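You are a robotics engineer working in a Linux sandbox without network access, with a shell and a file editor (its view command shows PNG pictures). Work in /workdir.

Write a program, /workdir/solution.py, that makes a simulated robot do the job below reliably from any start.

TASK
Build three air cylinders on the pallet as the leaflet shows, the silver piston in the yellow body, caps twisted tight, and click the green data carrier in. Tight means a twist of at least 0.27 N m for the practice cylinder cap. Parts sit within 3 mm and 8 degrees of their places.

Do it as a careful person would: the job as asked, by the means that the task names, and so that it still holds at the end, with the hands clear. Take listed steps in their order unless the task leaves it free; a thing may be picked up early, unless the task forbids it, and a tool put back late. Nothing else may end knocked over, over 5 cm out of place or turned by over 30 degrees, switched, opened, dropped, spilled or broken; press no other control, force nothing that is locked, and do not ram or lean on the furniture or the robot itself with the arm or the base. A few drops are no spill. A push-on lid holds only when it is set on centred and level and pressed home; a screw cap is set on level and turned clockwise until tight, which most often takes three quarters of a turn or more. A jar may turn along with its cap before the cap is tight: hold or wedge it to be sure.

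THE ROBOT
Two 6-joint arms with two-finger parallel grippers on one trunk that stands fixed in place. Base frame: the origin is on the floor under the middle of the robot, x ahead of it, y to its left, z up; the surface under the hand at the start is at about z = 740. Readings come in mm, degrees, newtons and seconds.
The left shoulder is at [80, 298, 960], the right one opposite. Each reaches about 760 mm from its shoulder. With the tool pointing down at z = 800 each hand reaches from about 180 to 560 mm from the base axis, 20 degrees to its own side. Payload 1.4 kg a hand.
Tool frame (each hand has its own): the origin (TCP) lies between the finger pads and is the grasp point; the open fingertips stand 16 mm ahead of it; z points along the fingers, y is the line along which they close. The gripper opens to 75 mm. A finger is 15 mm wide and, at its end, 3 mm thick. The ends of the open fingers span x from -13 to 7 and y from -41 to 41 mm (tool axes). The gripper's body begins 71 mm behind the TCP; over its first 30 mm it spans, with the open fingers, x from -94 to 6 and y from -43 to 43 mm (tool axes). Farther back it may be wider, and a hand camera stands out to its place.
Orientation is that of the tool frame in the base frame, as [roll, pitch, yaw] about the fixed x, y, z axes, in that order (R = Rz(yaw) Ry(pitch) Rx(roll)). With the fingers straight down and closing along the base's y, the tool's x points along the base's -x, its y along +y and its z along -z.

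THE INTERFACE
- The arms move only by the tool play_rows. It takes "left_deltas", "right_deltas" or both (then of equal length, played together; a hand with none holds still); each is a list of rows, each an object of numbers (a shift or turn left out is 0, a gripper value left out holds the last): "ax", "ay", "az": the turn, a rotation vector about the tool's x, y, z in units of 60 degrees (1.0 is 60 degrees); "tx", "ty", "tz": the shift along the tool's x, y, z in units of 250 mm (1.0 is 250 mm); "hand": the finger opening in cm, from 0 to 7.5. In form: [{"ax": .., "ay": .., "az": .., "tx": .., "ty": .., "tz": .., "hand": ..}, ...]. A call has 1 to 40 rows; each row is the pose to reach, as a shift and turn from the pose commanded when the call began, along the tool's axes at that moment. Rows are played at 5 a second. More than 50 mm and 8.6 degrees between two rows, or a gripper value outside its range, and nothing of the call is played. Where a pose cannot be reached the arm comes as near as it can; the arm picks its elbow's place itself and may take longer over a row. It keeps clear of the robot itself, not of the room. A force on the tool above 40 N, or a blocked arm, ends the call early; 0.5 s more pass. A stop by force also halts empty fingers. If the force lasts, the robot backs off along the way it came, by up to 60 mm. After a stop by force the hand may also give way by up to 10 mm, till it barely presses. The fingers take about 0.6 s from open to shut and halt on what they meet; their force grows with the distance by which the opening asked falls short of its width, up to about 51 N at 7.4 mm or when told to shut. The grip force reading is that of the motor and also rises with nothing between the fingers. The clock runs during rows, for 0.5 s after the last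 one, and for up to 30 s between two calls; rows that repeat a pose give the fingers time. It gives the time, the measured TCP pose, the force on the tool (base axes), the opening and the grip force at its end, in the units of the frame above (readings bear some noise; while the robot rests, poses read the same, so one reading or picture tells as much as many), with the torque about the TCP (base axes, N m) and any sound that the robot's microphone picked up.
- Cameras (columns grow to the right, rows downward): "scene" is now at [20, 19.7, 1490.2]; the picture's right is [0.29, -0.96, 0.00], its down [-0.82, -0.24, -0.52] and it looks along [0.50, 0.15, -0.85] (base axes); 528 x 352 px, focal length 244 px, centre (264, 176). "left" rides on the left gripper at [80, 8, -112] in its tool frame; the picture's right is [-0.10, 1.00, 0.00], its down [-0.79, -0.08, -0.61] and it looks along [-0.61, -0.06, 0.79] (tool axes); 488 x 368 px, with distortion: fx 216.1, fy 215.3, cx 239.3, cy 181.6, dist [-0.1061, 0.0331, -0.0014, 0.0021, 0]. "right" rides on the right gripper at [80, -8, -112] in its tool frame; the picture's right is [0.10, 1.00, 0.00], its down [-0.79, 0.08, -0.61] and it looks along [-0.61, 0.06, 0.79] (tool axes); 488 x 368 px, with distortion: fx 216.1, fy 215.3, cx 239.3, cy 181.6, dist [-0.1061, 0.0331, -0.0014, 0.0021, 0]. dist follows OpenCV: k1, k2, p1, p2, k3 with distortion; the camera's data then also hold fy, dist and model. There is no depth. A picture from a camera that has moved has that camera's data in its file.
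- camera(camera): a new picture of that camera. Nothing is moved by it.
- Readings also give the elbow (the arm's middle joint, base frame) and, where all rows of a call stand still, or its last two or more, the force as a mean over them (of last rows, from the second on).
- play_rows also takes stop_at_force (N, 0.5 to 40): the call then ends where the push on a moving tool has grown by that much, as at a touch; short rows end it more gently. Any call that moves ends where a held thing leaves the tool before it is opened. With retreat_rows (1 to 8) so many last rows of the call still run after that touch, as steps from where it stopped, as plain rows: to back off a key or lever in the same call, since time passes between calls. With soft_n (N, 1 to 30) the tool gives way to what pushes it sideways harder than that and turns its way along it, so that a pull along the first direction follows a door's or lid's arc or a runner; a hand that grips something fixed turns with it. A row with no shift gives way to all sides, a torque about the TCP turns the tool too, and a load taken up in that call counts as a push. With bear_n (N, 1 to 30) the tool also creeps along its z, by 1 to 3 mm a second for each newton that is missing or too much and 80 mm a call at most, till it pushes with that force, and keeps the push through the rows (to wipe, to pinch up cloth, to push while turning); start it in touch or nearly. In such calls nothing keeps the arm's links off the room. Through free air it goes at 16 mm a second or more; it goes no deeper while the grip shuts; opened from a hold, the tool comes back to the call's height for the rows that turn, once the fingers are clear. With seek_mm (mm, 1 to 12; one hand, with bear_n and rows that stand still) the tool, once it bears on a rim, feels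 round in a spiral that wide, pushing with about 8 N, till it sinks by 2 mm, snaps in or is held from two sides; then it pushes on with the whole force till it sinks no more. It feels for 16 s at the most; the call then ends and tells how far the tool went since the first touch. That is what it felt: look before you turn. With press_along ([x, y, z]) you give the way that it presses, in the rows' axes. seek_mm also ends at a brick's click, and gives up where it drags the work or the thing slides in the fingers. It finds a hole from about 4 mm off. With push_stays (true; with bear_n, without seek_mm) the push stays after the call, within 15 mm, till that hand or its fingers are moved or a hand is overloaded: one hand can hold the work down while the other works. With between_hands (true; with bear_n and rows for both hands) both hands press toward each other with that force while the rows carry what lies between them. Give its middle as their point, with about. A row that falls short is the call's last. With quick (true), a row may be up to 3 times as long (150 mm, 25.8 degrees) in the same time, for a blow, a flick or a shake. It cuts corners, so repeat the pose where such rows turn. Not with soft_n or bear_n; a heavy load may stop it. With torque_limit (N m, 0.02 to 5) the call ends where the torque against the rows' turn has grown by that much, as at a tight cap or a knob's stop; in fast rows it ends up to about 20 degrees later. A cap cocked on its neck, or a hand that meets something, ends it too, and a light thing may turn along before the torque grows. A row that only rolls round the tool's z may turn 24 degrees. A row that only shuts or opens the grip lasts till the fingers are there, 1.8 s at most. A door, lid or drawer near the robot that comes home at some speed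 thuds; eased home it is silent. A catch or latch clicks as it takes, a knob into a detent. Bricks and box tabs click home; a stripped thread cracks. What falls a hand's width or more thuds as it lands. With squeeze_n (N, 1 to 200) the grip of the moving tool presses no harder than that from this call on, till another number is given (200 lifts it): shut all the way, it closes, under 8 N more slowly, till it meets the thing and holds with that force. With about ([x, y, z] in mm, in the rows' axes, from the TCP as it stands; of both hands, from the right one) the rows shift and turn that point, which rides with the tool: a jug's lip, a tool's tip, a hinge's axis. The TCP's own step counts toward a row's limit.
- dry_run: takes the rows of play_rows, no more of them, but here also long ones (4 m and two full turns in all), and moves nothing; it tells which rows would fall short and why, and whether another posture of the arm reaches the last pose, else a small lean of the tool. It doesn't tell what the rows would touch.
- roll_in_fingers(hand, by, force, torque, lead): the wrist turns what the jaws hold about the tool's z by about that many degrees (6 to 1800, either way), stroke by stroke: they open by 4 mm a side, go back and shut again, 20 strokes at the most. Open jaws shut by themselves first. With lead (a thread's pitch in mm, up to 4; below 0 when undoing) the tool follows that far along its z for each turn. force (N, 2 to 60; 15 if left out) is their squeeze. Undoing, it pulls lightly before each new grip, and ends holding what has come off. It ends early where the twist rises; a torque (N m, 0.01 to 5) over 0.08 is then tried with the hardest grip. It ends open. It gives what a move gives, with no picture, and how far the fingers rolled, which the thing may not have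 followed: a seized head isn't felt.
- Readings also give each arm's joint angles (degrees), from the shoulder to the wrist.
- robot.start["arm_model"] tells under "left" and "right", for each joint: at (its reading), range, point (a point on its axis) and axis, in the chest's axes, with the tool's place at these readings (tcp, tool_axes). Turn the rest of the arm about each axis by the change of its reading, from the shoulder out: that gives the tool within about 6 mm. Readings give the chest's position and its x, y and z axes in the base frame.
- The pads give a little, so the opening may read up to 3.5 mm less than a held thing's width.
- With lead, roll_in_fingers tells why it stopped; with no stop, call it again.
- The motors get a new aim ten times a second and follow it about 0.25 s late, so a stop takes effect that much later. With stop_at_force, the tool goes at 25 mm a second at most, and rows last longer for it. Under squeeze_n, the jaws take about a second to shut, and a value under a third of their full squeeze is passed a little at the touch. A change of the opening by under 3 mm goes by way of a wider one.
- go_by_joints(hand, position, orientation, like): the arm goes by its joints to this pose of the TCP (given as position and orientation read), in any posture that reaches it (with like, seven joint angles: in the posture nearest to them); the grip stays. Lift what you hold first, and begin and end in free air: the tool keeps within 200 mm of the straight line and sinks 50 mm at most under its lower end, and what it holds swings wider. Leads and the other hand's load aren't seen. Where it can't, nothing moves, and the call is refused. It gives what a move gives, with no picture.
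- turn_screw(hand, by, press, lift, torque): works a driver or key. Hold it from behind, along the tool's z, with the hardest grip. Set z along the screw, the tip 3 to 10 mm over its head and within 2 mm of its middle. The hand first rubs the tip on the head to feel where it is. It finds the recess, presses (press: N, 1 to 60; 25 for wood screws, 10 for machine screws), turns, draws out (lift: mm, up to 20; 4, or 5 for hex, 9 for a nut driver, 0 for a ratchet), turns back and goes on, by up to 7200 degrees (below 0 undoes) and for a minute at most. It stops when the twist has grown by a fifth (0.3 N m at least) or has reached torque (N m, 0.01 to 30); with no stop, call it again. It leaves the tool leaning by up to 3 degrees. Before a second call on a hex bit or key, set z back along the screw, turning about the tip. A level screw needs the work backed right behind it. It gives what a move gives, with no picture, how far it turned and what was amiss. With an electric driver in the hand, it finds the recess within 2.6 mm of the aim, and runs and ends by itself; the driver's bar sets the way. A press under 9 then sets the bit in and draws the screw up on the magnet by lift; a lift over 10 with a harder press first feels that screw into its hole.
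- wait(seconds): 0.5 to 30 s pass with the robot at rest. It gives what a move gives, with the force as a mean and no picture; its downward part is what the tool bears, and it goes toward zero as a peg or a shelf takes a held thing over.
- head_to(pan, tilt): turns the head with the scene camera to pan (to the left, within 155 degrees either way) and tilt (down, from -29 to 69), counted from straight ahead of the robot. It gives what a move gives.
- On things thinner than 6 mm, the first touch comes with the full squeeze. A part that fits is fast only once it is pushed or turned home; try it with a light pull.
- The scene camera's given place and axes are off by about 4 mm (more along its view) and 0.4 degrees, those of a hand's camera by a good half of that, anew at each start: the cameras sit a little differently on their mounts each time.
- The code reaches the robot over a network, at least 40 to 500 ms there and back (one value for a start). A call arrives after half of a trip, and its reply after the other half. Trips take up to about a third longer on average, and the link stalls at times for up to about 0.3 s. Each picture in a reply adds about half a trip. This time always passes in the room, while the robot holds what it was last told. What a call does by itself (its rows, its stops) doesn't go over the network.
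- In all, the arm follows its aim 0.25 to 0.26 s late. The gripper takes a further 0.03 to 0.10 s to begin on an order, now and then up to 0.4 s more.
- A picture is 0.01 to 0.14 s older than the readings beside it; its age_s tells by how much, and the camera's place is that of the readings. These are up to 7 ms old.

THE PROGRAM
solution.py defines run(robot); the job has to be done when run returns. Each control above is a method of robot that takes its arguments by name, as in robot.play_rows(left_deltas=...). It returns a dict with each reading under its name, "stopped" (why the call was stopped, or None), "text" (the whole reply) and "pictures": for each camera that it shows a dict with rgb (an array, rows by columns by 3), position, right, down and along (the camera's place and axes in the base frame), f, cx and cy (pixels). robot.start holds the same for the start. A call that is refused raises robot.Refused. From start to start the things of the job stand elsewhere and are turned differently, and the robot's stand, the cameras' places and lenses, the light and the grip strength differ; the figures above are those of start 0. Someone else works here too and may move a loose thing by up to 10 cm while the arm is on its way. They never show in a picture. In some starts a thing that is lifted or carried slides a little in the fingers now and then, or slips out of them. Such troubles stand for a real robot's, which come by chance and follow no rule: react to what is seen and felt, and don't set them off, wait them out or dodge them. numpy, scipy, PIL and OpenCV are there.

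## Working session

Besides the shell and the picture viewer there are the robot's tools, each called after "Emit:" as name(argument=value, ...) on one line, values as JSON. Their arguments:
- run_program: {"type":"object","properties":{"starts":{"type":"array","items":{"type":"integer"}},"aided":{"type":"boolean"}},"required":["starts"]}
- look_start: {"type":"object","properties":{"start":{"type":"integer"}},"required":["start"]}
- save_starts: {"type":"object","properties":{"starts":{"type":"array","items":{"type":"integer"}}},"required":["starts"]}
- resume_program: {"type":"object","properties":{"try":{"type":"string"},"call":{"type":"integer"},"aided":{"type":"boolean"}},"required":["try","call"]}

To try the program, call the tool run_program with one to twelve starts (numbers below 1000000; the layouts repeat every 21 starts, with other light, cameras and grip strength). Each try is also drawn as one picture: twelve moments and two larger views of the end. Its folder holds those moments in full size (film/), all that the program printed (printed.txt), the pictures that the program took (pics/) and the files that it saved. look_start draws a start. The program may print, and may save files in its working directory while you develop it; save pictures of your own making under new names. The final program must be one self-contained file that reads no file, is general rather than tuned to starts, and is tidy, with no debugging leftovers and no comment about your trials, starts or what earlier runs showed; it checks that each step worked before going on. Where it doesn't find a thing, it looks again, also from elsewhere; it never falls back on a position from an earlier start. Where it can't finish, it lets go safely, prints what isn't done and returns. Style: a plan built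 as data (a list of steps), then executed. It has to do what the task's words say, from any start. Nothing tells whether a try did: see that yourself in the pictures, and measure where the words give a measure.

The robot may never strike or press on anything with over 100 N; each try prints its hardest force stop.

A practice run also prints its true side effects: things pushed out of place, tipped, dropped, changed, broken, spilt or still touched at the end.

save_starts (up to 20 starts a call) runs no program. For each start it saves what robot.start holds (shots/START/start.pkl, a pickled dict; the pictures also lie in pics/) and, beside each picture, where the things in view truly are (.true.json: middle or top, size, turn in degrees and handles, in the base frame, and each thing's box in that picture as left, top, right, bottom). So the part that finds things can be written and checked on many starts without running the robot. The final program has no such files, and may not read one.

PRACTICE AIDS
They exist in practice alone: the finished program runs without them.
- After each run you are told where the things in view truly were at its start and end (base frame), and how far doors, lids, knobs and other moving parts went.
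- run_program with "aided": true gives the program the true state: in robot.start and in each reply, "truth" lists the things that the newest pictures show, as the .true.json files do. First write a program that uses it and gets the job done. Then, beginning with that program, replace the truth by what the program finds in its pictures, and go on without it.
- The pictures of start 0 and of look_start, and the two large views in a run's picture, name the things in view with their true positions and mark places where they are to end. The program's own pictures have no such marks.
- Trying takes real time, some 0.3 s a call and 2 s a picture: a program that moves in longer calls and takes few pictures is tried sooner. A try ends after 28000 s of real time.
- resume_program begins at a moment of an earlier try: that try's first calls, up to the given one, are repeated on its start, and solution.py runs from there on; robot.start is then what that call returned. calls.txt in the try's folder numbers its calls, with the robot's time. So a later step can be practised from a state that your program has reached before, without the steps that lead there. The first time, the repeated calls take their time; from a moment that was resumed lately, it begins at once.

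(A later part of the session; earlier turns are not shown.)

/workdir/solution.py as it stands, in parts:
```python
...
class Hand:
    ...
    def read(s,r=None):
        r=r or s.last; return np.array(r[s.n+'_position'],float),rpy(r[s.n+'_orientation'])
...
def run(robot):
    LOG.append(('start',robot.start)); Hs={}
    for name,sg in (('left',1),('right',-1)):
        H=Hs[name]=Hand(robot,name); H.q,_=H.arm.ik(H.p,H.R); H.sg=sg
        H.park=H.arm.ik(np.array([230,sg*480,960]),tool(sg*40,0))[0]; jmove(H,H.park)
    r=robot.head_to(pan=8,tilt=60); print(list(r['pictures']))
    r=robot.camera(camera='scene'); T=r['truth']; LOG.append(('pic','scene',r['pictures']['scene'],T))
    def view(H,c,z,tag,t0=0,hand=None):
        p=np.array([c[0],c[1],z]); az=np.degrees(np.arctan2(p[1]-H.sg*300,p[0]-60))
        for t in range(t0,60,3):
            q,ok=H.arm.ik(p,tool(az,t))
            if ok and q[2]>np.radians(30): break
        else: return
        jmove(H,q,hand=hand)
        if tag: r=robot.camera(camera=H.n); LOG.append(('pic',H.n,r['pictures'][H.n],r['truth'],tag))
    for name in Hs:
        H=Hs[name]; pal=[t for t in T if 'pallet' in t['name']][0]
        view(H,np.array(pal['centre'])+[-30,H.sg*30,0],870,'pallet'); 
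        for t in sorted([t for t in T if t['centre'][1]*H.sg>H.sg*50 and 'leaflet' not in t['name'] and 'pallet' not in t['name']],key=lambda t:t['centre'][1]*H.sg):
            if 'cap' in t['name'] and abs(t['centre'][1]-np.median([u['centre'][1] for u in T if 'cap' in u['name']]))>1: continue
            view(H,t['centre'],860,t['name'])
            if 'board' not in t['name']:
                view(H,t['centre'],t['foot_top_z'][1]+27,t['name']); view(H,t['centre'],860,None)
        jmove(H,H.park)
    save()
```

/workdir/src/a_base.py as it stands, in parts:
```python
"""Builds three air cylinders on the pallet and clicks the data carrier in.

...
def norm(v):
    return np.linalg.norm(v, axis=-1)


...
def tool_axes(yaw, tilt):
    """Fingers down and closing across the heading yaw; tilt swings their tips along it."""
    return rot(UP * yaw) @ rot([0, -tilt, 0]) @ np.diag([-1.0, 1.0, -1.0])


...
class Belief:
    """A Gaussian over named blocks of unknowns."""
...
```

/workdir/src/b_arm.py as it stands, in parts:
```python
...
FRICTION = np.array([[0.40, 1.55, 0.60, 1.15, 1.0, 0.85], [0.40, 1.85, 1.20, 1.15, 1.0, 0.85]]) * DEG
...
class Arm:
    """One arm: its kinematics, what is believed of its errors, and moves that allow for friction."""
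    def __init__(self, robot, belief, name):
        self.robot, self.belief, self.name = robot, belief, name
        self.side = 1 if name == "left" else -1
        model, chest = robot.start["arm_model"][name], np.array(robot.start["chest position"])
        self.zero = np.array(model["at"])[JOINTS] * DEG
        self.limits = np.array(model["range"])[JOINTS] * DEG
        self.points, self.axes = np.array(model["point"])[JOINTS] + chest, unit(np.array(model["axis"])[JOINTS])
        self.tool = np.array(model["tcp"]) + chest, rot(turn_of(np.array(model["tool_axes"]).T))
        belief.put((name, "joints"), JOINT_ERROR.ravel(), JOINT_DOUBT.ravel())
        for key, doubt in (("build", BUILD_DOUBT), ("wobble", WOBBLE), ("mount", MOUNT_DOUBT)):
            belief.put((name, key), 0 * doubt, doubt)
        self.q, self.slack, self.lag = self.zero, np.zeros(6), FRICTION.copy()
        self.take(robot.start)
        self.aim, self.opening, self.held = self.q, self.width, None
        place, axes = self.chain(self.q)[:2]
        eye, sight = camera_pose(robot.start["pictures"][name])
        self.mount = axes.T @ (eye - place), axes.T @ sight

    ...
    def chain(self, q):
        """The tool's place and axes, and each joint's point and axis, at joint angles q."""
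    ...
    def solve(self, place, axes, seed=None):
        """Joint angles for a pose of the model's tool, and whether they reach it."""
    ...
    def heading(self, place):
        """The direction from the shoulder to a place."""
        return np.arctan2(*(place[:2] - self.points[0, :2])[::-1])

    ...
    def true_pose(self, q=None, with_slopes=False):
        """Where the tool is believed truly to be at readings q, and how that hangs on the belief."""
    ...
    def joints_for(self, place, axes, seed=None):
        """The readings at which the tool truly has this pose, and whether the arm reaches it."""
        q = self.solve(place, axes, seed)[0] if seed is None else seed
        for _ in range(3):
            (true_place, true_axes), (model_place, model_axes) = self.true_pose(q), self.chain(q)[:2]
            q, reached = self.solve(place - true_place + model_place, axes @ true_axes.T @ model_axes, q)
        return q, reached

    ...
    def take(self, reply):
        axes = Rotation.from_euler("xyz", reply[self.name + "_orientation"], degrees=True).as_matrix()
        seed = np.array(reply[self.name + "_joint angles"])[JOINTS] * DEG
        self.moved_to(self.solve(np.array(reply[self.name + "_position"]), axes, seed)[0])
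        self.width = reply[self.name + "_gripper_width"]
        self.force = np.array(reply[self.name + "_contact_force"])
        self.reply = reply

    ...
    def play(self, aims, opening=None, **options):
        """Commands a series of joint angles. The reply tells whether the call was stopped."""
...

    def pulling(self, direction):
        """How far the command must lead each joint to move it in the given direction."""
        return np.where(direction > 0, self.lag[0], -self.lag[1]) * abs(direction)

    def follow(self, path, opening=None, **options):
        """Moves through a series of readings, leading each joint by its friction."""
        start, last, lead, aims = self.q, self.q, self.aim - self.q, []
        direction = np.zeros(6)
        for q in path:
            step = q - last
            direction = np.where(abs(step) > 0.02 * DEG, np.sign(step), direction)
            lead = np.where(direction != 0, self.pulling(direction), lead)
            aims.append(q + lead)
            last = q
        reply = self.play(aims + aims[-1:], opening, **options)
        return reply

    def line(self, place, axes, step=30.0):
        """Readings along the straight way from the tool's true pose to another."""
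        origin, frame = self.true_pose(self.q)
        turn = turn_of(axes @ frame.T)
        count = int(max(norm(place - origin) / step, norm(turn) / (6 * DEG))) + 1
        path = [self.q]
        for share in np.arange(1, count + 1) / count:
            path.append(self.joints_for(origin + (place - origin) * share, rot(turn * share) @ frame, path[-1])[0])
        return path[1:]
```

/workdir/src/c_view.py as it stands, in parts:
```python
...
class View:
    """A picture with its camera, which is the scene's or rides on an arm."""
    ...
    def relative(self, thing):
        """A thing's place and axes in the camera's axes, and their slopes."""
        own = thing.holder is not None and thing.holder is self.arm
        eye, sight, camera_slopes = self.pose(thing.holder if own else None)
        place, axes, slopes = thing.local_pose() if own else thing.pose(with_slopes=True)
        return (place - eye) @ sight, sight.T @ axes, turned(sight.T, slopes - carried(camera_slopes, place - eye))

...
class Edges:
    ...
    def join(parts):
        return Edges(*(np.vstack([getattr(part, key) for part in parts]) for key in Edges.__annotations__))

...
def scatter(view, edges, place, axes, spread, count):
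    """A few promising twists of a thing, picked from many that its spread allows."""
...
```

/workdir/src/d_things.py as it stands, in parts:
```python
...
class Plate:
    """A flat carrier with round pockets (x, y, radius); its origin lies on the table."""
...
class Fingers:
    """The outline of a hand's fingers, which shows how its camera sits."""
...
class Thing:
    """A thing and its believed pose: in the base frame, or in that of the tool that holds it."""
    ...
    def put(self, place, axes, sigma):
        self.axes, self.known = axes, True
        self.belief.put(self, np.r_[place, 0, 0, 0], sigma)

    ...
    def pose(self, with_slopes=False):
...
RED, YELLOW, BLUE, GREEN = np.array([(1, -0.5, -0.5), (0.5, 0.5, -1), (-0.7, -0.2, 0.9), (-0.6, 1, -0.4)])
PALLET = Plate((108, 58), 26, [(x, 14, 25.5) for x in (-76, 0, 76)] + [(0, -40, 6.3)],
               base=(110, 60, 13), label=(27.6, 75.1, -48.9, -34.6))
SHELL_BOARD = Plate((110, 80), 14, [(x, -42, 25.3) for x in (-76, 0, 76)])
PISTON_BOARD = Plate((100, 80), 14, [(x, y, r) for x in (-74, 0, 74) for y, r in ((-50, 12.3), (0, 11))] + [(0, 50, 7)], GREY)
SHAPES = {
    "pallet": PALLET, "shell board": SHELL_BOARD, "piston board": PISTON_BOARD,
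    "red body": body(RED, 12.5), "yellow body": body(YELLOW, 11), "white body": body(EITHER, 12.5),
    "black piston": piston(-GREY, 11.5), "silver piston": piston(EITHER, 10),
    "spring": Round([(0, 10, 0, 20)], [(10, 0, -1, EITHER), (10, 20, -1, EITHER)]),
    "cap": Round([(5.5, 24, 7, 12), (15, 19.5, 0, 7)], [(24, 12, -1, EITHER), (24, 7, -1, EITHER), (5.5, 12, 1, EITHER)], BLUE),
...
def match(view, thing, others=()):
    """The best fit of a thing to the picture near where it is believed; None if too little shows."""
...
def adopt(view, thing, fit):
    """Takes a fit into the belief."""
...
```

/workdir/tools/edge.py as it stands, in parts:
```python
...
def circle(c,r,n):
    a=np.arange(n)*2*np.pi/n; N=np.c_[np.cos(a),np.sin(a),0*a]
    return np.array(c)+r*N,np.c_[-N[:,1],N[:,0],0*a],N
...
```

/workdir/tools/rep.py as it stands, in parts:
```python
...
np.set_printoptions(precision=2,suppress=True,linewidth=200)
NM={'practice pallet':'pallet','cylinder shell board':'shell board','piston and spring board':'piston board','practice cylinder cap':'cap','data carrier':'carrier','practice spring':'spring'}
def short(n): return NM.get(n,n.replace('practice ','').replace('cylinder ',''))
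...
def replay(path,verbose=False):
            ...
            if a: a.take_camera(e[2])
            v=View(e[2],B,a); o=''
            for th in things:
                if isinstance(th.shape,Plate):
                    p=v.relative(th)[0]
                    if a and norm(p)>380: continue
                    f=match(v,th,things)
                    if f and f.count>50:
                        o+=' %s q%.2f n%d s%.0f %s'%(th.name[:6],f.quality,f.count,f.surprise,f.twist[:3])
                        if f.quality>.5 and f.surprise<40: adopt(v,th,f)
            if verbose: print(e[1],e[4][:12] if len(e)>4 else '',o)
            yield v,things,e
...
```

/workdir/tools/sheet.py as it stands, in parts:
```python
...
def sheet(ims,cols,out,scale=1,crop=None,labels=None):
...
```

View /workdir/tmp/a.png

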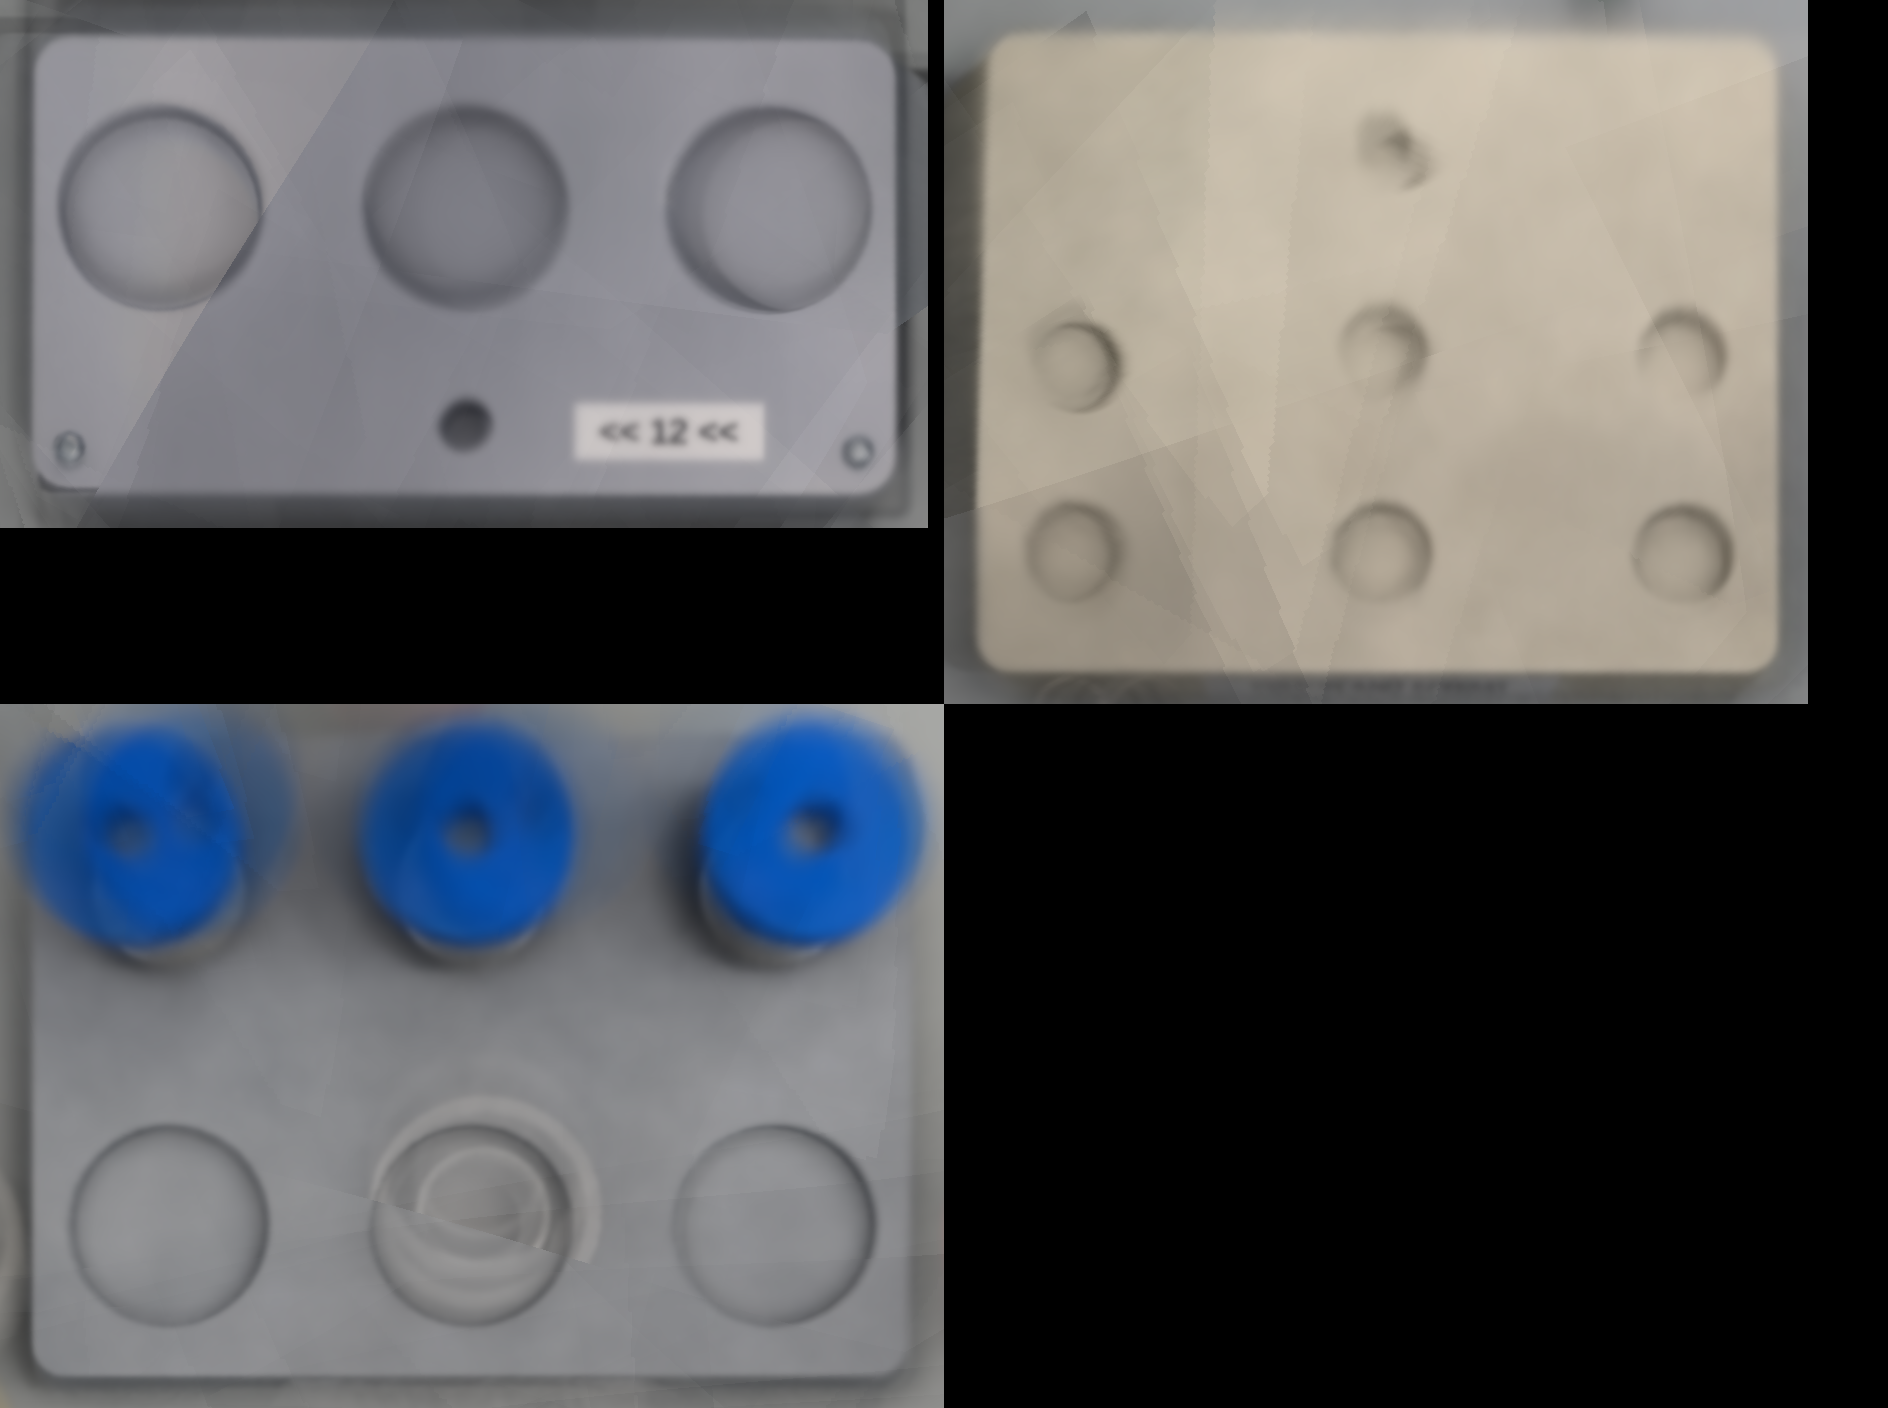

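```bash
cd /workdir; python - <<'E'
import re
s=open('src/d_things.py').read()
s=s.replace('for x in (-74, 0, 74) for y, r in ((-50, 12.3), (0, 11))','for x in (-76, 0, 76) for y, r in ((-50, 12.4), (0, 11))')
s=s.replace('[(x, -42, 25.3) for','[(x, -42, 25.1) for')
s=s.replace('Plate((108, 58), 26','Plate((107.8, 57.3), 26').replace('(0, -40, 6.3)','(0, -40, 6.6)')
open('src/d_things.py','w').write(s)
s=open('src/b_arm.py').read()
i=s.index('    def pulling(self')
j=s.index('    def line(self')
s=s[:i]+'''    def pulling(self, direction):
        """How far the command must lead each joint to move it in the given direction, or to rest it."""
        return (self.lag[0] - self.lag[1]) / 2 + direction * self.lag.mean(0)

    def follow(self, path, opening=None, free=True, **options):
        """Moves through a series of readings, leading each joint by its friction; free moves teach the friction."""
        start, last, direction, aims = self.q, self.q, np.zeros(6), []
        for q in path:
            direction = np.where(abs(q - last) > 0.02 * DEG, np.sign(q - last), direction)
            aims.append(q + self.pulling(direction))
            last = q
        reply = self.play(aims + aims[-1:], opening, **options)
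        if free and not reply["stopped"]:
            for row, sign in enumerate((1, -1)):
                seen = np.clip(sign * (self.aim - self.q), FRICTION[row] * 0.2, FRICTION[row] * 2 + DEG)
                stuck = abs(self.q - start) < 0.03 * DEG
                self.lag[row] += (direction == sign) * np.where(stuck, 0.05 * DEG, 0.6 * (seen - self.lag[row]))
        return reply

'''+s[j:]
open('src/b_arm.py','w').write(s)
E
cat > tools/build.py <<'E'
import sys,glob
src=''.join(open(f).read() for f in sorted(glob.glob('/workdir/src/*.py')))
for extra in sys.argv[1:]:
    src+='\n'+open('/workdir/dev/'+extra+'.py').read()
open('/workdir/solution.py','w').write(src)
compile(src,'solution.py','exec')
E
mkdir -p dev; cat > dev/log.py <<'E'
import pickle, time, traceback
np.set_printoptions(precision=2,suppress=True,linewidth=200)
class Logged:
    def __init__(s,robot):
        s.r=robot; s.start=robot.start; s.Refused=robot.Refused; s.log=[('start',{},robot.start)]
    def __getattr__(s,name):
        def call(**kw):
            try: r=getattr(s.r,name)(**kw)
            except s.Refused as e:
                s.log.append((name,kw,('refused',str(e)))); raise
            s.log.append((name,kw,r)); return r
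        return call
_run=run
def run(robot):
    L=Logged(robot); t=time.process_time()
    try: _run(L)
    except Exception: print(traceback.format_exc())
    finally:
        pickle.dump(L.log,open('log.pkl','wb')); print('calls',len(L.log),'cpu',round(time.process_time()-t))
E
cat > dev/aid.py <<'E'
NM={'practice pallet':'pallet','cylinder shell board':'shell board','piston and spring board':'piston board','practice cylinder cap':'cap','data carrier':'carrier','practice spring':'spring'}
def short(n): return NM.get(n,n.replace('practice ','').replace('cylinder ',''))
class W:
    def __init__(s,robot):
        s.robot=robot; s.B=B=Belief(); s.arms={h:Arm(robot,B,h) for h in('left','right')}; B.put('scene',np.zeros(6),np.r_[4,4,4,[.4*DEG]*3])
        for h,a in s.arms.items():
            v=View(robot.start['pictures'][h],B,a); v.hidden*=0; F=Fingers(a); f=match(v,F); adopt(v,F,f)
            s.park(a)
        robot.head_to(pan=8,tilt=60); r=robot.camera(camera='scene'); s.things=[]
        for t in r['truth']:
            n=short(t['name'])
            if n in SHAPES:
                th=Thing(B,n,SHAPES[n]); th.t=t; c=np.array(t['centre'])
                if t['tilt']: ax=rot(UP*t['yaw']*DEG)@rot([np.pi/2,0,0]); c=c-ax[:,2]*10
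                else: ax=rot(UP*t['yaw']*DEG); c[2]=t['foot_top_z'][0]
                th.put(c,ax,[.4,.4,.05,0,0,.4*DEG*isinstance(th.shape,Plate)]); s.things.append(th)
    def park(s,a):
        a.follow([a.solve(np.array([230,a.side*480,960.]),tool_axes(a.side*40*DEG,0))[0]])
    def get(s,n,k=0): return [t for t in s.things if t.name==n][k]
    def look(s,a,parts=(),tag=''):
        r=s.robot.camera(camera=a.name); v=View(r['pictures'][a.name],s.B,a); o=''
        for th in [t for t in s.things if isinstance(t.shape,Plate)]+list(parts):
            if norm(v.relative(th)[0])>380: continue
            f=match(v,th,s.things)
            if f and f.count>(50 if isinstance(th.shape,Plate) else 12):
                o+=' %s q%.2f n%d s%.0f %s'%(th.name[:6],f.quality,f.count,f.surprise,f.twist[:3].round(1))
                if f.quality>.45 and f.surprise<40: adopt(v,th,f)
        print('look',tag,o); s.truth=r['truth']
        return v
E
cat > dev/e1.py <<'E'
def run(robot):
    w=W(robot); a=w.arms['left']; P=w.get('pallet').pose()[0]
    def go(p,ax,**k):
        return a.follow(a.line(np.array(p,float),ax),**k)
    hd=a.heading(P)
    for d in ([-40,0,150],[-20,30,110]):
        go(P+d,tool_axes(hd,10*DEG)); w.look(a)
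    rng=np.random.default_rng(0)
    for i in range(10):
        p=P+[-20,20,90]+rng.uniform(-25,25,3); ax=tool_axes(hd+rng.uniform(-.2,.2),10*DEG)
        q=a.joints_for(p,ax,a.q)[0]; go(p,ax); o='%s'%(a.chain(a.q)[0]-a.chain(q)[0])
        for k in range(3):
            miss=q-a.q; off=abs(miss)>.08*DEG
            o+=' %s'%(miss/DEG)
            if not off.any(): break
            a.follow([a.q+miss*off])
        print(o,'->',(q-a.q)/DEG,a.chain(a.q)[0]-a.chain(q)[0])
    print('lag',a.lag/DEG)
    # press on the table
    S=np.array([290,250,740.]); ax=tool_axes(a.heading(S),0)
    go(S+[0,0,120],ax,opening=0); go(S+[0,0,27],ax); 
    q=a.q
    for z in range(25,-8,-3):
        q=a.joints_for(S+[0,0,z],ax,q)[0]; r=a.play([q+a.pulling(np.sign(q-a.q) if z==25 else d)]*2)
        if z==25: d=np.sign(a.joints_for(S,ax,q)[0]-q)
        print(z,a.true_pose()[0]-S,a.force,(a.aim-a.q)/DEG,r['stopped'])
    go(S+[0,0,40],ax); print('up',a.true_pose()[0]-S,a.force)
    print('aim',a.chain(a.aim)[0])
    print(robot.dry_run(left_deltas=[dict(tz=0.)])['text'])
    print(robot.dry_run(left_deltas=[dict(tx=-3.)])['text'])
    r=go(S+[0,0,0],ax,stop_at_force=5); print(r['text']); print('aim',a.chain(a.aim)[0],a.true_pose()[0]-S)
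    print(robot.dry_run(left_deltas=[dict(tx=-3.)])['text'])
    r=robot.play_rows(left_deltas=[dict(tz=0.)]*3); a.take(r); print(r['left_position'],a.force)
    r=robot.play_rows(left_deltas=[dict(tz=-.1)]*3); a.take(r); print(r['left_position'],a.force)
    p,R=a.chain(a.q)[:2]
    r=robot.go_by_joints(hand='left',position=(p+[0,0,10]).tolist(),orientation=Rotation.from_matrix(R).as_euler('xyz',degrees=True).tolist()); print(p+[0,0,10],r['text'][:400])
E
python tools/build.py aid e1 log
```

```text
(no output)
```

Emit:
run_program(starts=[3], aided=true)

```text
start 3: the program ran to its end; ended at 83 s after 69 calls; force stops 0; side effects: none; picture: runs/007_start3/film.png
truly, at the start (base frame, mm): practice pallet middle [493.0, 73.0, 754.0], turned -90.0 degrees; red practice cylinder body middle [570.0, 502.0, 755.0], turned 139.0 degrees; black practice piston middle [402.0, -234.0, 754.0], turned -65.0 degrees; yellow practice cylinder body middle [390.0, 423.0, 755.0], turned 60.0 degrees; silver practice piston middle [635.0, -163.0, 754.0], turned 60.0 degrees; practice spring middle [370.0, -15.0, 750.0], turned 28.0 degrees; white practice cylinder body middle [658.0, 376.0, 755.0], turned 46.0 degrees; black practice piston middle [444.0, -280.0, 754.0], turned 72.0 degrees; practice spring middle [393.0, 70.0, 750.0], turned 173.0 degrees; practice cylinder cap middle [558.0, 416.0, 768.0], turned -89.0 degrees; practice cylinder cap middle [560.0, 340.0, 768.0], turned -89.0 degrees; practice cylinder cap middle [562.0, 264.0, 768.0], turned -89.0 degrees; data carrier middle [604.0, -205.0, 750.0], turned -91.0 degrees; cylinder shell board middle [518.0, 339.0, 753.0], turned -89.0 degrees
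truly, at the end (base frame, mm): practice pallet middle [493.0, 73.0, 754.0], turned -90.0 degrees; black practice piston middle [402.0, -234.0, 754.0], turned -65.0 degrees; practice spring middle [516.0, -306.0, 750.0], turned 23.0 degrees; yellow practice cylinder body middle [390.0, 423.0, 755.0], turned 60.0 degrees; silver practice piston middle [635.0, -163.0, 754.0], turned 60.0 degrees; practice spring middle [370.0, -15.0, 750.0], turned 28.0 degrees; white practice cylinder body middle [658.0, 376.0, 755.0], turned 46.0 degrees; black practice piston middle [444.0, -280.0, 754.0], turned 72.0 degrees; practice spring middle [393.0, 70.0, 750.0], turned 173.0 degrees; practice cylinder cap middle [558.0, 416.0, 768.0], turned -89.0 degrees; practice cylinder cap middle [560.0, 340.0, 768.0], turned -89.0 degrees; practice cylinder cap middle [562.0, 264.0, 768.0], turned -89.0 degrees; data carrier middle [604.0, -205.0, 750.0], turned -91.0 degrees; cylinder shell board middle [518.0, 339.0, 753.0], turned -89.0 degrees
[ 0.07  2.15  0.73 -2.29 -0.83  0.53] None
10 [-0.41  0.48 17.19] [-1.1  2.  13.3] [ 0.12  2.7   0.81 -2.92 -0.83  0.58] None
7 [-0.3   0.43 17.18] [-0.6  1.3 16. ] [ 0.11  3.28  0.9  -3.59 -0.83  0.57] None
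4 [-0.29  0.27 16.97] [-2.7  1.9 21.9] [ 0.07  3.85  0.95 -4.2  -0.83  0.53] None
1 [-0.22  0.29 16.86] [-1.3  2.1 23.1] [ 0.1   4.43  1.01 -4.84 -0.83  0.56] None
-2 [-0.17  0.35 16.34] [-2.4  1.4 28.1] [ 0.15  4.87  1.15 -5.51 -0.83  0.61] None
-5 [-0.33  0.3  16.11] [-2.9  3.  29.8] [ 0.11  5.32  1.33 -6.34 -0.83  0.57] None
up [ 5.2  -0.74 41.86] [-1.3  0.7 -3.4]
aim [297.9  241.59 787.14]
every row is in reach
left hand would fall short: row 1 (row 1: the arm can't take that pose from this posture; short by 497.0 mm and 0.0 degrees; no clear posture reaches the last pose from here)
time: 79.6
left_position: [284.5, 240.3, 756.3]
left_orientation: [-175.2, 0.3, 169.6]
left_contact_force: [-0.3, 0.3, 3.2]
left_moment: [0.05, -0.11, -0.03]
left_gripper_width: 0.0
left_gripper_force: 43.4
left_joint angles: [11.3, 24.0, 0.0, 134.1, 21.5, 85.3, 1.0]
left_elbow: [185.0, 274.9, 1201.2]
right_position: [230.4, -479.7, 962.4]
right_orientation: [179.8, 1.1, 139.5]
right_contact_force: [-0.8, 0.0, -0.3]
right_moment: [-0.04, 0.01, 0.0]
right_gripper_width: 75.1
right_gripper_force: 0.0
right_joint angles: [-45.8, 3.3, 0.0, 105.0, 70.6, 89.7, -5.3]
right_elbow: [85.0, -325.0, 1224.0]
left joints allow a turn about the tool's z of: [120.0, -120.0]
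chest position: [-0.1, 0.1, 960.0]
chest axes: [[1.0, 0.0, 0.0001], [0.0, 1.0, 0.0], [-0.0001, 0.0, 1.0]]
head pan, tilt: [8.0, 60.0]
stopped in row 2 (left hand): the force on the tool changed by as much as was asked; the commanded pose now lies on the row's line, as far along as the tool got
aim [278.78 237.02 732.11] [ 0.28  0.9  18.84]
left hand would fall short: row 1 (row 1: the arm can't take that pose from this posture; short by 487.0 mm and 0.0 degrees; no clear posture reaches the last pose from here)
[284.5, 240.3, 756.3] [-1.8  0.1  0.9]
[278.9, 242.2, 773.7] [-1.  -0.8 -3.4]
[278.9 242.2 783.7] time: 83.1
left_position: [275.7, 242.8, 776.6]
left_orientation: [-175.3, -1.3, 169.7]
left_contact_force: [0.9, 0.2, -4.3]
left_moment: [-0.02, -0.11, -0.05]
left_gripper_width: 0.0
left_gripper_force: 43.8
left_joint angles: [11.2, 19.9, 0.0, 133.9, 27.5, 85.3, 0.9]
left_elbow: [168.2, 279.0, 1208.0]
right_position: [230.4, -479.7, 962.4]
right_orientation: [179.8, 1.1, 139.5]
right_contact_for
calls 70 cpu 3
```

```bash
cd /workdir; head -24 runs/007_start3/printed.txt
```

```text
look   pallet q0.87 n270 s6 [-13.    2.8   6.9]
look   pallet q0.84 n251 s5 [-1.3 -1.  -2.2]
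[ 1.66 -2.6   3.66] [-0.13  0.11  0.65 -0.26  0.19  0.05] [ 0.06  0.04 -0.36  0.43 -0.04  0.25] [-0.01  0.18 -0.27 -0.47  0.03 -0.29] -> [ 0.02  0.11 -0.02 -0.09  0.11  0.11] [-0.24 -0.    0.76]
[ 1.73 -1.33 -1.39] [-0.13 -0.06 -0.22  0.79 -0.16  0.01] [-0.06 -0.15 -0.23  0.31  0.15 -0.03] [-0.1  -0.08 -0.09 -0.7  -0.03 -0.07] -> [-0.1  -0.07 -0.16  0.67  0.01 -0.17] [ 1.33 -1.63 -1.19]
[-3.26  0.64 -3.18] [-0.12 -0.31 -0.18 -0.36 -0.2  -0.47] [ 0.14 -0.08  0.3  -0.11  0.21  0.34] [-0.09 -0.16 -0.28  0.22  0.02 -0.17] -> [ 0.06 -0.01  0.05 -0.17  0.07 -0.03] [-0.36  0.44  0.12]
[ 0.21 -0.8   1.76] [-0.03  0.07  0.26 -0.19  0.15  0.12] [ 0.02 -0.01 -0.45 -0.07  0.03 -0.11] [ 0.    0.11 -0.56  0.08  0.12  0.26] -> [-0.02  0.03  0.26  0.09 -0.15  0.03] [ 1.61 -0.5   1.36]
[ 0.97 -0.14 -0.33] [ 0.07 -0.36  0.59 -0.29  0.15  0.13] [-0.02 -0.32  0.53 -0.13 -0.1  -0.16] [-0.01  0.45 -0.85  0.55  0.15  0.04] -> [-0.09  0.17  0.56  0.03 -0.12  0.06] [ 2.97 -1.74  3.77]
[ 0.25 -2.25  5.65] [-0.19  0.73  0.02 -0.07  0.13  0.02] [-0.07  0.24 -0.13 -0.04 -0.14 -0.17] [-0.11  0.04 -0.14 -0.01  0.1  -0.12] -> [-0.04  0.14 -0.04 -0.06 -0.05  0.26] [-0.15  0.15  0.85]
[-0.3  -0.21 -1.93] [-0.04  0.53 -1.41  1.34 -0.01 -0.06] [-0.11  0.23 -0.49  0.24  0.06 -0.15] [ 0.   -0.05  0.05 -0.13  0.1  -0.04] -> [ 0.    0.01  0.21 -0.04  0.03 -0.13] [ 0.7  -0.51  0.97]
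[-2.02 -2.52 -1.95] [-0.39 -0.31  0.11 -0.14 -0.21 -0.7 ] [-0.23 -0.21  0.33 -0.22  0.1  -0.24] [-0.05 -0.16  0.06 -0.12 -0.2   0.32] -> [-0.06 -0.11 -0.05  0.06  0.11 -0.17] [-0.62 -0.72 -1.05]
[-1.62  1.36 -1.6 ] [ 0.04  0.01 -0.4   0.04 -0.05  0.14] [ 0.11  0.    1.    0.38 -0.16 -0.11] [-0.   -0.03  0.65 -0.96  0.02  0.01] -> [ 0.13 -0.04 -0.67  0.08 -0.11 -0.05] [-2.62  2.66 -3.1 ]
[ 2.68  1.91 -0.71] [ 0.28 -0.4   0.55 -0.09 -0.23 -0.08] [ 0.01 -0.22  0.09  0.05 -0.18  0.25] [ 0.06 -0.22  0.18 -0.03 -0.11  0.1 ] -> [ 0.18 -0.09  0.11 -0.01  0.01  0.12] [ 0.98  1.21 -0.21]
lag [[0.11 1.74 0.75 1.18 0.67 0.62]
 [0.44 2.1  1.35 1.11 0.9  0.68]]
25 [-0.13  0.78 24.81] [ 5.4 -1.4 -2.9] [-0.07 -1.5   0.7  -1.34  0.69  0.53] None
22 [-0.21  0.39 21.61] [1.4 0.4 3. ] [ 0.06  1.16  0.67 -1.27 -0.83  0.52] None
19 [-0.55  0.54 18.14] [ 1.2 -0.3  3.4] [ 0.07  1.13  0.56 -1.12 -0.83  0.53] None
16 [-0.45  0.43 17.5 ] [1.2 2.5 7.8] [ 0.06  1.58  0.66 -1.65 -0.83  0.52] None
13 [-0.46  0.42 17.39] [-0.9  3.  10. ] [ 0.07  2.15  0.73 -2.29 -0.83  0.53] None
10 [-0.41  0.48 17.19] [-1.1  2.  13.3] [ 0.12  2.7   0.81 -2.92 -0.83  0.58] None
7 [-0.3   0.43 17.18] [-0.6  1.3 16. ] [ 0.11  3.28  0.9  -3.59 -0.83  0.57] None
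4 [-0.29  0.27 16.97] [-2.7  1.9 21.9] [ 0.07  3.85  0.95 -4.2  -0.83  0.53] None
1 [-0.22  0.29 16.86] [-1.3  2.1 23.1] [ 0.1   4.43  1.01 -4.84 -0.83  0.56] None
-2 [-0.17  0.35 16.34] [-2.4  1.4 28.1] [ 0.15  4.87  1.15 -5.51 -0.83  0.61] None
```

```bash
cd /workdir; cat > tools/jl.py <<'E'
import sys,pickle,glob
sys.path.insert(0,'/workdir/tools')
for f in sorted(glob.glob('/workdir/src/[a-d]_*.py')): exec(compile(open(f).read(),f,'exec'))
np.set_printoptions(precision=2,suppress=True,linewidth=220)
class Fake:
    def __init__(s,st): s.start=st
def joint_log(path,hand='left'):
    L=pickle.load(open(path,'rb')); a=Arm(Fake(L[0][2]),Belief(),hand); aim=a.q
    for n,kw,r in L[1:]:
        if n=='play_rows' and hand+'_deltas' in kw:
            o,F=a.chain(aim)[:2]; aims=[]
            for row in kw[hand+'_deltas']:
                g=lambda ks:np.array([row.get(k,0) for k in ks])
                aim=a.solve(o+F@g(('tx','ty','tz'))*250,F@rot(g(('ax','ay','az'))*60*DEG),aim)[0]; aims.append(aim)
            a.take(r); yield np.array(aims),a.q.copy(),r,a
if __name__=='__main__':
    pq=pa=None
    for i,(aims,q,r,a) in enumerate(joint_log(sys.argv[1])):
        if pq is not None and i<44: print(i,len(aims),'%.1f'%r['time'],' | '.join('%6.2f %6.2f %5.2f'%((aims[-1]-pa)[j]/DEG,(q-pq)[j]/DEG,(aims[-1]-q)[j]/DEG) for j in range(6)))
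        pq,pa=q,aims[-1]
E
python tools/jl.py runs/007_start3/log.pkl
```

```text
1 17 10.0  76.35  75.95  0.21 |  43.15  40.08  1.71 | -43.31 -40.56 -1.68 |  -6.05  -8.82  1.55 |   2.40   0.65  0.93 |   6.14   7.82 -0.62
2 3 13.0  -6.45  -6.33  0.08 |   2.65   3.37  0.99 |   7.38   4.49  1.21 | -11.07  -7.90 -1.63 |  -7.24  -5.14 -1.17 |  -3.12  -2.98 -0.75
3 3 15.5   2.85   2.78  0.16 |   5.97   5.60  1.36 |  -4.27  -2.23 -0.83 |  -4.43  -4.33 -1.72 |  -1.88  -2.18 -0.87 |  -8.91  -8.98 -0.68
4 2 16.5  -0.44  -0.19 -0.10 |   0.06   0.07  1.35 |   2.57   1.01  0.72 |  -0.16  -0.70 -1.18 |   2.02   0.23  0.92 |   0.82  -0.19  0.33
5 2 17.6   0.14   0.07 -0.03 |  -1.47  -0.14  0.02 |  -2.17  -0.09 -1.36 |   3.00   0.91  0.91 |  -0.92  -0.07  0.07 |   0.89   0.54  0.69
6 2 18.6   0.07  -0.03  0.07 |   1.49   0.07  1.44 |  -0.16  -0.25 -1.27 |  -2.74  -0.38 -1.45 |  -0.07  -0.08  0.08 |  -1.68  -0.40 -0.59
7 4 20.1  -4.49  -4.17 -0.25 |  -6.16  -3.09 -1.63 |  -0.44  -0.24 -1.48 |   6.01   2.67  1.89 |   3.04   2.34  0.78 |  13.26  11.86  0.81
8 2 21.2  -0.08  -0.06 -0.26 |   1.53   0.09 -0.19 |  -0.13   0.01 -1.62 |   0.48   0.49  1.88 |  -1.88  -0.31 -0.79 |  -0.73   0.04  0.05
9 2 22.2   0.25   0.03 -0.05 |  -1.56  -0.07 -1.68 |  -0.05  -0.13 -1.53 |   0.18   1.01  1.05 |   1.78   0.18  0.81 |   0.04   0.04  0.05
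10 2 23.3  -0.28   0.01 -0.34 |   1.55  -0.01 -0.12 |  -0.06   0.07 -1.65 |  -3.17  -1.37 -0.75 |  -0.83  -0.04  0.02 |   0.04   0.10 -0.01
11 4 24.8   1.43   1.00  0.09 |  -5.54  -3.70 -1.96 |   7.00   4.67  0.69 |   2.38   0.65  0.98 |  -3.55  -2.48 -1.05 | -16.22 -15.12 -1.11
12 2 25.9  -0.49  -0.26 -0.14 |  -0.19  -0.24 -1.91 |  -2.46  -0.48 -1.29 |  -2.35  -0.25 -1.13 |  -0.12  -0.41 -0.76 |  -0.28  -0.81 -0.58
13 2 26.9   0.42   0.23  0.05 |   1.67   0.08 -0.33 |   2.35   0.57  0.49 |  -0.07  -0.33 -0.86 |   1.79   0.19  0.84 |   1.73   0.51  0.63
14 2 28.0  -0.34  -0.15 -0.14 |  -1.72  -0.15 -1.90 |  -2.17  -0.32 -1.36 |   2.20   0.39  0.95 |  -0.85  -0.05  0.04 |  -1.53  -0.14 -0.75
15 3 29.4   4.04   3.83  0.07 |  13.24   9.88  1.46 | -17.31 -17.56 -1.10 |   6.80   6.93  0.82 |   2.18   1.24  0.98 |   9.11   7.54  0.82
16 2 30.4  -0.11  -0.05  0.01 |  -1.69   0.08 -0.31 |   1.98   0.72  0.15 |  -1.97  -0.12 -1.02 |   0.09   0.12  0.95 |   0.07   0.23  0.66
17 2 31.5  -0.05   0.02 -0.05 |   0.07  -0.12 -0.11 |  -1.82   0.11 -1.77 |   0.97  -0.15  0.10 |  -0.90  -0.09  0.14 |  -1.51  -0.37 -0.48
18 2 32.6   0.02   0.02 -0.06 |   1.66   0.08  1.46 |  -0.34  -0.82 -1.29 |  -0.15  -0.02 -0.03 |   0.92   0.27  0.79 |   1.44   0.23  0.73
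19 3 33.9  -2.80  -2.77 -0.09 |  -5.74  -2.02 -2.25 |  11.43   9.23  0.92 |  -7.90  -6.65 -1.29 |   0.42   0.21  1.01 |   2.90   2.78  0.85
20 2 34.9   0.07   0.09 -0.10 |  -0.22  -0.04 -2.43 |   0.35   0.06  1.21 |  -0.17  -0.16 -1.30 |   0.09   0.25  0.85 |   0.08   0.29  0.64
21 2 36.0   0.09  -0.00 -0.01 |  -0.19  -0.77 -1.86 |   0.32   1.37  0.15 |  -0.08  -0.67 -0.70 |  -1.79  -0.24 -0.70 |  -1.38  -0.20 -0.54
22 2 37.0  -0.00   0.08 -0.09 |   3.75   0.28  1.62 |  -2.39  -1.41 -0.84 |   2.14   0.51  0.93 |   1.73   0.26  0.77 |   0.61  -0.02  0.09
23 3 38.3   4.33   4.34 -0.10 | -11.76  -8.83 -1.31 |  12.53  11.18  0.51 |  -4.13  -2.22 -0.99 |   1.57   1.39  0.95 |  10.02   9.39  0.72
24 2 39.3  -0.21  -0.12 -0.18 |   3.59   0.49  1.80 |  -0.79   0.15 -0.43 |   0.96  -0.02  0.00 |   0.08   0.27  0.76 |  -0.64   0.19 -0.10
25 2 40.4   0.15   0.05 -0.08 |   0.15   0.20  1.74 |  -0.76   0.01 -1.20 |  -0.02  -0.03  0.01 |  -1.65  -0.23 -0.66 |  -0.62  -0.05 -0.67
26 2 41.5  -0.19  -0.08 -0.19 |  -1.68  -0.10  0.16 |  -0.05  -0.09 -1.15 |  -0.03   0.04 -0.06 |   1.57   0.15  0.76 |  -0.07  -0.38 -0.37
27 3 42.7  -3.26  -3.24 -0.22 |   6.09   4.00  2.25 | -11.59 -10.21 -2.53 |   8.12   5.81  2.25 |   0.72   0.71  0.77 |   5.60   4.58  0.65
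28 2 43.8   0.16   0.08 -0.14 |   0.32   0.30  2.26 |  -0.84  -0.91 -2.46 |   0.80   1.10  1.96 |  -0.73  -0.08  0.12 |  -0.55   0.09  0.01
29 2 44.9  -0.18  -0.12 -0.20 |   0.14   0.27  2.12 |  -0.29  -0.54 -2.22 |   0.14   0.37  1.73 |  -0.08  -0.04  0.08 |  -0.64  -0.11 -0.52
30 2 45.9   0.14  -0.00 -0.06 |  -1.86  -0.05  0.32 |   1.36  -0.16 -0.70 |  -2.82  -0.09 -1.01 |   0.80   0.07  0.81 |   0.61   0.09  0.00
31 4 47.4  -1.28  -0.75 -0.59 |   1.77   0.25  1.84 |   5.13   3.80  0.63 |  -3.72  -3.60 -1.13 |  -4.02  -2.31 -0.90 | -15.15 -13.95 -1.20
32 2 48.6  -0.23  -0.16 -0.66 |  -3.75  -0.10 -1.81 |   0.07  -0.22  0.92 |  -0.09   0.08 -1.29 |  -0.12  -0.30 -0.72 |  -0.42  -0.46 -1.16
33 2 49.6  -0.14  -0.17 -0.62 |  -0.12  -0.05 -1.89 |   0.20   0.27  0.85 |  -0.13  -0.10 -1.33 |   1.62   0.30  0.59 |  -0.15  -0.56 -0.74
34 2 50.7   0.36   0.00 -0.26 |  -0.10  -0.05 -1.94 |  -1.55   0.11 -0.82 |  -0.07  -0.18 -1.22 |  -1.56  -0.31 -0.65 |   1.74   0.50  0.51
35 2 51.8   1.42   1.04  0.12 |  -6.08  -6.14 -1.87 |  14.26  13.03  0.41 |  -6.49  -6.50 -1.20 |   0.63   0.04 -0.06 |  -2.18  -0.95 -0.73
36 2 52.8  -0.37  -0.07 -0.17 |   1.91   0.01  0.03 |  -3.05  -1.40 -1.24 |   1.48  -0.35  0.63 |   0.05   0.11 -0.12 |   1.44   0.25  0.47
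37 2 53.9   0.39   0.11  0.10 |   0.01   0.03  0.01 |   2.81   0.35  1.22 |   1.54   1.35  0.82 |  -0.74  -0.18 -0.67 |  -1.36  -0.11 -0.78
38 2 55.0  -0.35  -0.13 -0.12 |   0.03   0.01  0.03 |   0.39   1.32  0.29 |  -3.00  -1.04 -1.14 |   0.67   0.13 -0.14 |   0.64   0.06 -0.20
39 3 56.2  -2.27  -2.06 -0.33 |   3.60   2.07  1.56 | -10.37  -8.98 -1.09 |   8.43   6.18  1.11 |  -0.80  -0.02 -0.92 |  -1.50  -0.83 -0.86
40 2 57.3   0.71   0.27  0.11 |  -3.84  -0.18 -2.10 |   2.21   0.45  0.66 |  -2.38  -0.14 -1.12 |  -0.05  -0.05 -0.91 |  -0.05  -0.33 -0.58
41 2 58.4  -0.28  -0.05 -0.12 |  -0.13  -0.00 -2.23 |   0.06  -0.08  0.81 |   1.13   0.08 -0.08 |  -0.11  -0.07 -0.95 |   1.34   0.15  0.61
42 2 59.4  -0.05  -0.12 -0.04 |  -0.05  -0.13 -2.16 |   0.11   0.07  0.85 |   0.08  -0.03  0.03 |  -0.06  -0.11 -0.90 |   0.06  -0.02  0.69
43 9 61.9 -12.32 -12.07 -0.29 | -36.61 -37.65 -1.12 |  54.20  54.35  0.70 |  -5.80  -6.21  0.44 |   2.72   0.97  0.84 |   4.73   5.55 -0.12
```

```bash
cd /workdir; cat > tmp/f1.py <<'E'
import sys; sys.path.insert(0,'tools')
from jl import *
import matplotlib; matplotlib.use('Agg'); import matplotlib.pyplot as plt
fig,ax=plt.subplots(2,5,figsize=(19,9))
D=[]; pq=None
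for aims,q,r,a in joint_log('runs/007_start3/log.pkl'):
    if pq is not None and r['time']<60: D.append((q,q-pq,aims[-1]-q))
    pq=q
L=pickle.load(open('runs/005_start3/log.pkl','rb')); a=Arm(Fake(L[0][1]),Belief(),'left'); E=[]; pq=a.q
for e in L:
    if e[0]=='j' and e[1]=='left':
        a.take(e[3]); E.append((a.q,a.q-pq,e[2]-a.q)); pq=a.q
for k,X in enumerate((D,E)):
    X=np.array(X)/DEG
    for j in range(5):
        m=abs(X[:,1,j])>.25; ax[k,j].scatter(X[m,0,j],X[m,2,j],c=np.log(abs(X[m,1,j])),cmap='jet'); ax[k,j].grid()
plt.tight_layout(); plt.savefig('tmp/a.png',dpi=80)
E
python tmp/f1.py
```

```text
Traceback (most recent call last):
  File "/workdir/tmp/f1.py", line 3, in <module>
    import matplotlib; matplotlib.use('Agg'); import matplotlib.pyplot as plt
    ^^^^^^^^^^^^^^^^^
ModuleNotFoundError: No module named 'matplotlib'
```

```bash
cd /workdir; cat > tools/plot.py <<'E'
import numpy as np,cv2
def scat(x,y,c=None,w=380,h=380,title='',line=False):
    x,y=np.array(x,float),np.array(y,float); im=np.full((h,w,3),255,np.uint8)
    x0,x1,y0,y1=x.min(),x.max()+1e-9,y.min(),y.max()+1e-9
    X=lambda v:int(35+(v-x0)/(x1-x0)*(w-45)); Y=lambda v:int(h-20-(v-y0)/(y1-y0)*(h-40))
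    def ticks(a,b):
        s=10**np.floor(np.log10((b-a)/2)); s*=[1,2,5][int(np.searchsorted([7,14],(b-a)/s))]; return np.arange(np.ceil(a/s),b/s)*s
    for v in ticks(x0,x1): cv2.line(im,(X(v),0),(X(v),h-18),(220,)*3); cv2.putText(im,'%g'%round(v,4),(X(v)-8,h-4),0,.35,(0,0,0))
    for v in ticks(y0,y1): cv2.line(im,(30,Y(v)),(w,Y(v)),(220,)*3); cv2.putText(im,'%g'%round(v,4),(0,Y(v)+3),0,.35,(0,0,0))
    col=np.zeros((len(x),3),int) if c is None else cv2.applyColorMap(np.uint8((np.array(c)-np.min(c))/(np.ptp(c)+1e-9)*255)[:,None],cv2.COLORMAP_JET)[:,0,::-1]
    for i in range(len(x)):
        cv2.circle(im,(X(x[i]),Y(y[i])),2 if line else 3,tuple(int(v) for v in col[i]),-1)
        if line and i: cv2.line(im,(X(x[i]),Y(y[i])),(X(x[i-1]),Y(y[i-1])),(120,120,120))
    cv2.putText(im,title,(40,12),0,.45,(200,0,0)); return im
E
cat > tmp/f1.py <<'E'
import sys; sys.path.insert(0,'tools')
from jl import *; from plot import *; from sheet import *
D=[]; pq=None
for aims,q,r,a in joint_log('runs/007_start3/log.pkl'):
    if pq is not None and r['time']<60: D.append((q,q-pq,aims[-1]-q))
    pq=q
L=pickle.load(open('runs/005_start3/log.pkl','rb')); a=Arm(Fake(L[0][1]),Belief(),'left'); E=[]; pq=a.q
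for e in L:
    if e[0]=='j' and e[1]=='left':
        a.take(e[3]); E.append((a.q,a.q-pq,e[2]-a.q)); pq=a.q
ims=[]
for k,X in enumerate((D,E)):
    X=np.array(X)/DEG
    for j in range(4):
        m=abs(X[:,1,j])>.25; ims.append(scat(X[m,0,j],X[m,2,j],np.log(abs(X[m,1,j])),title='j%d'%(j+1)))
sheet(ims,4,'tmp/a.png')
E
python tmp/f1.py
```

```text
(no output)
```

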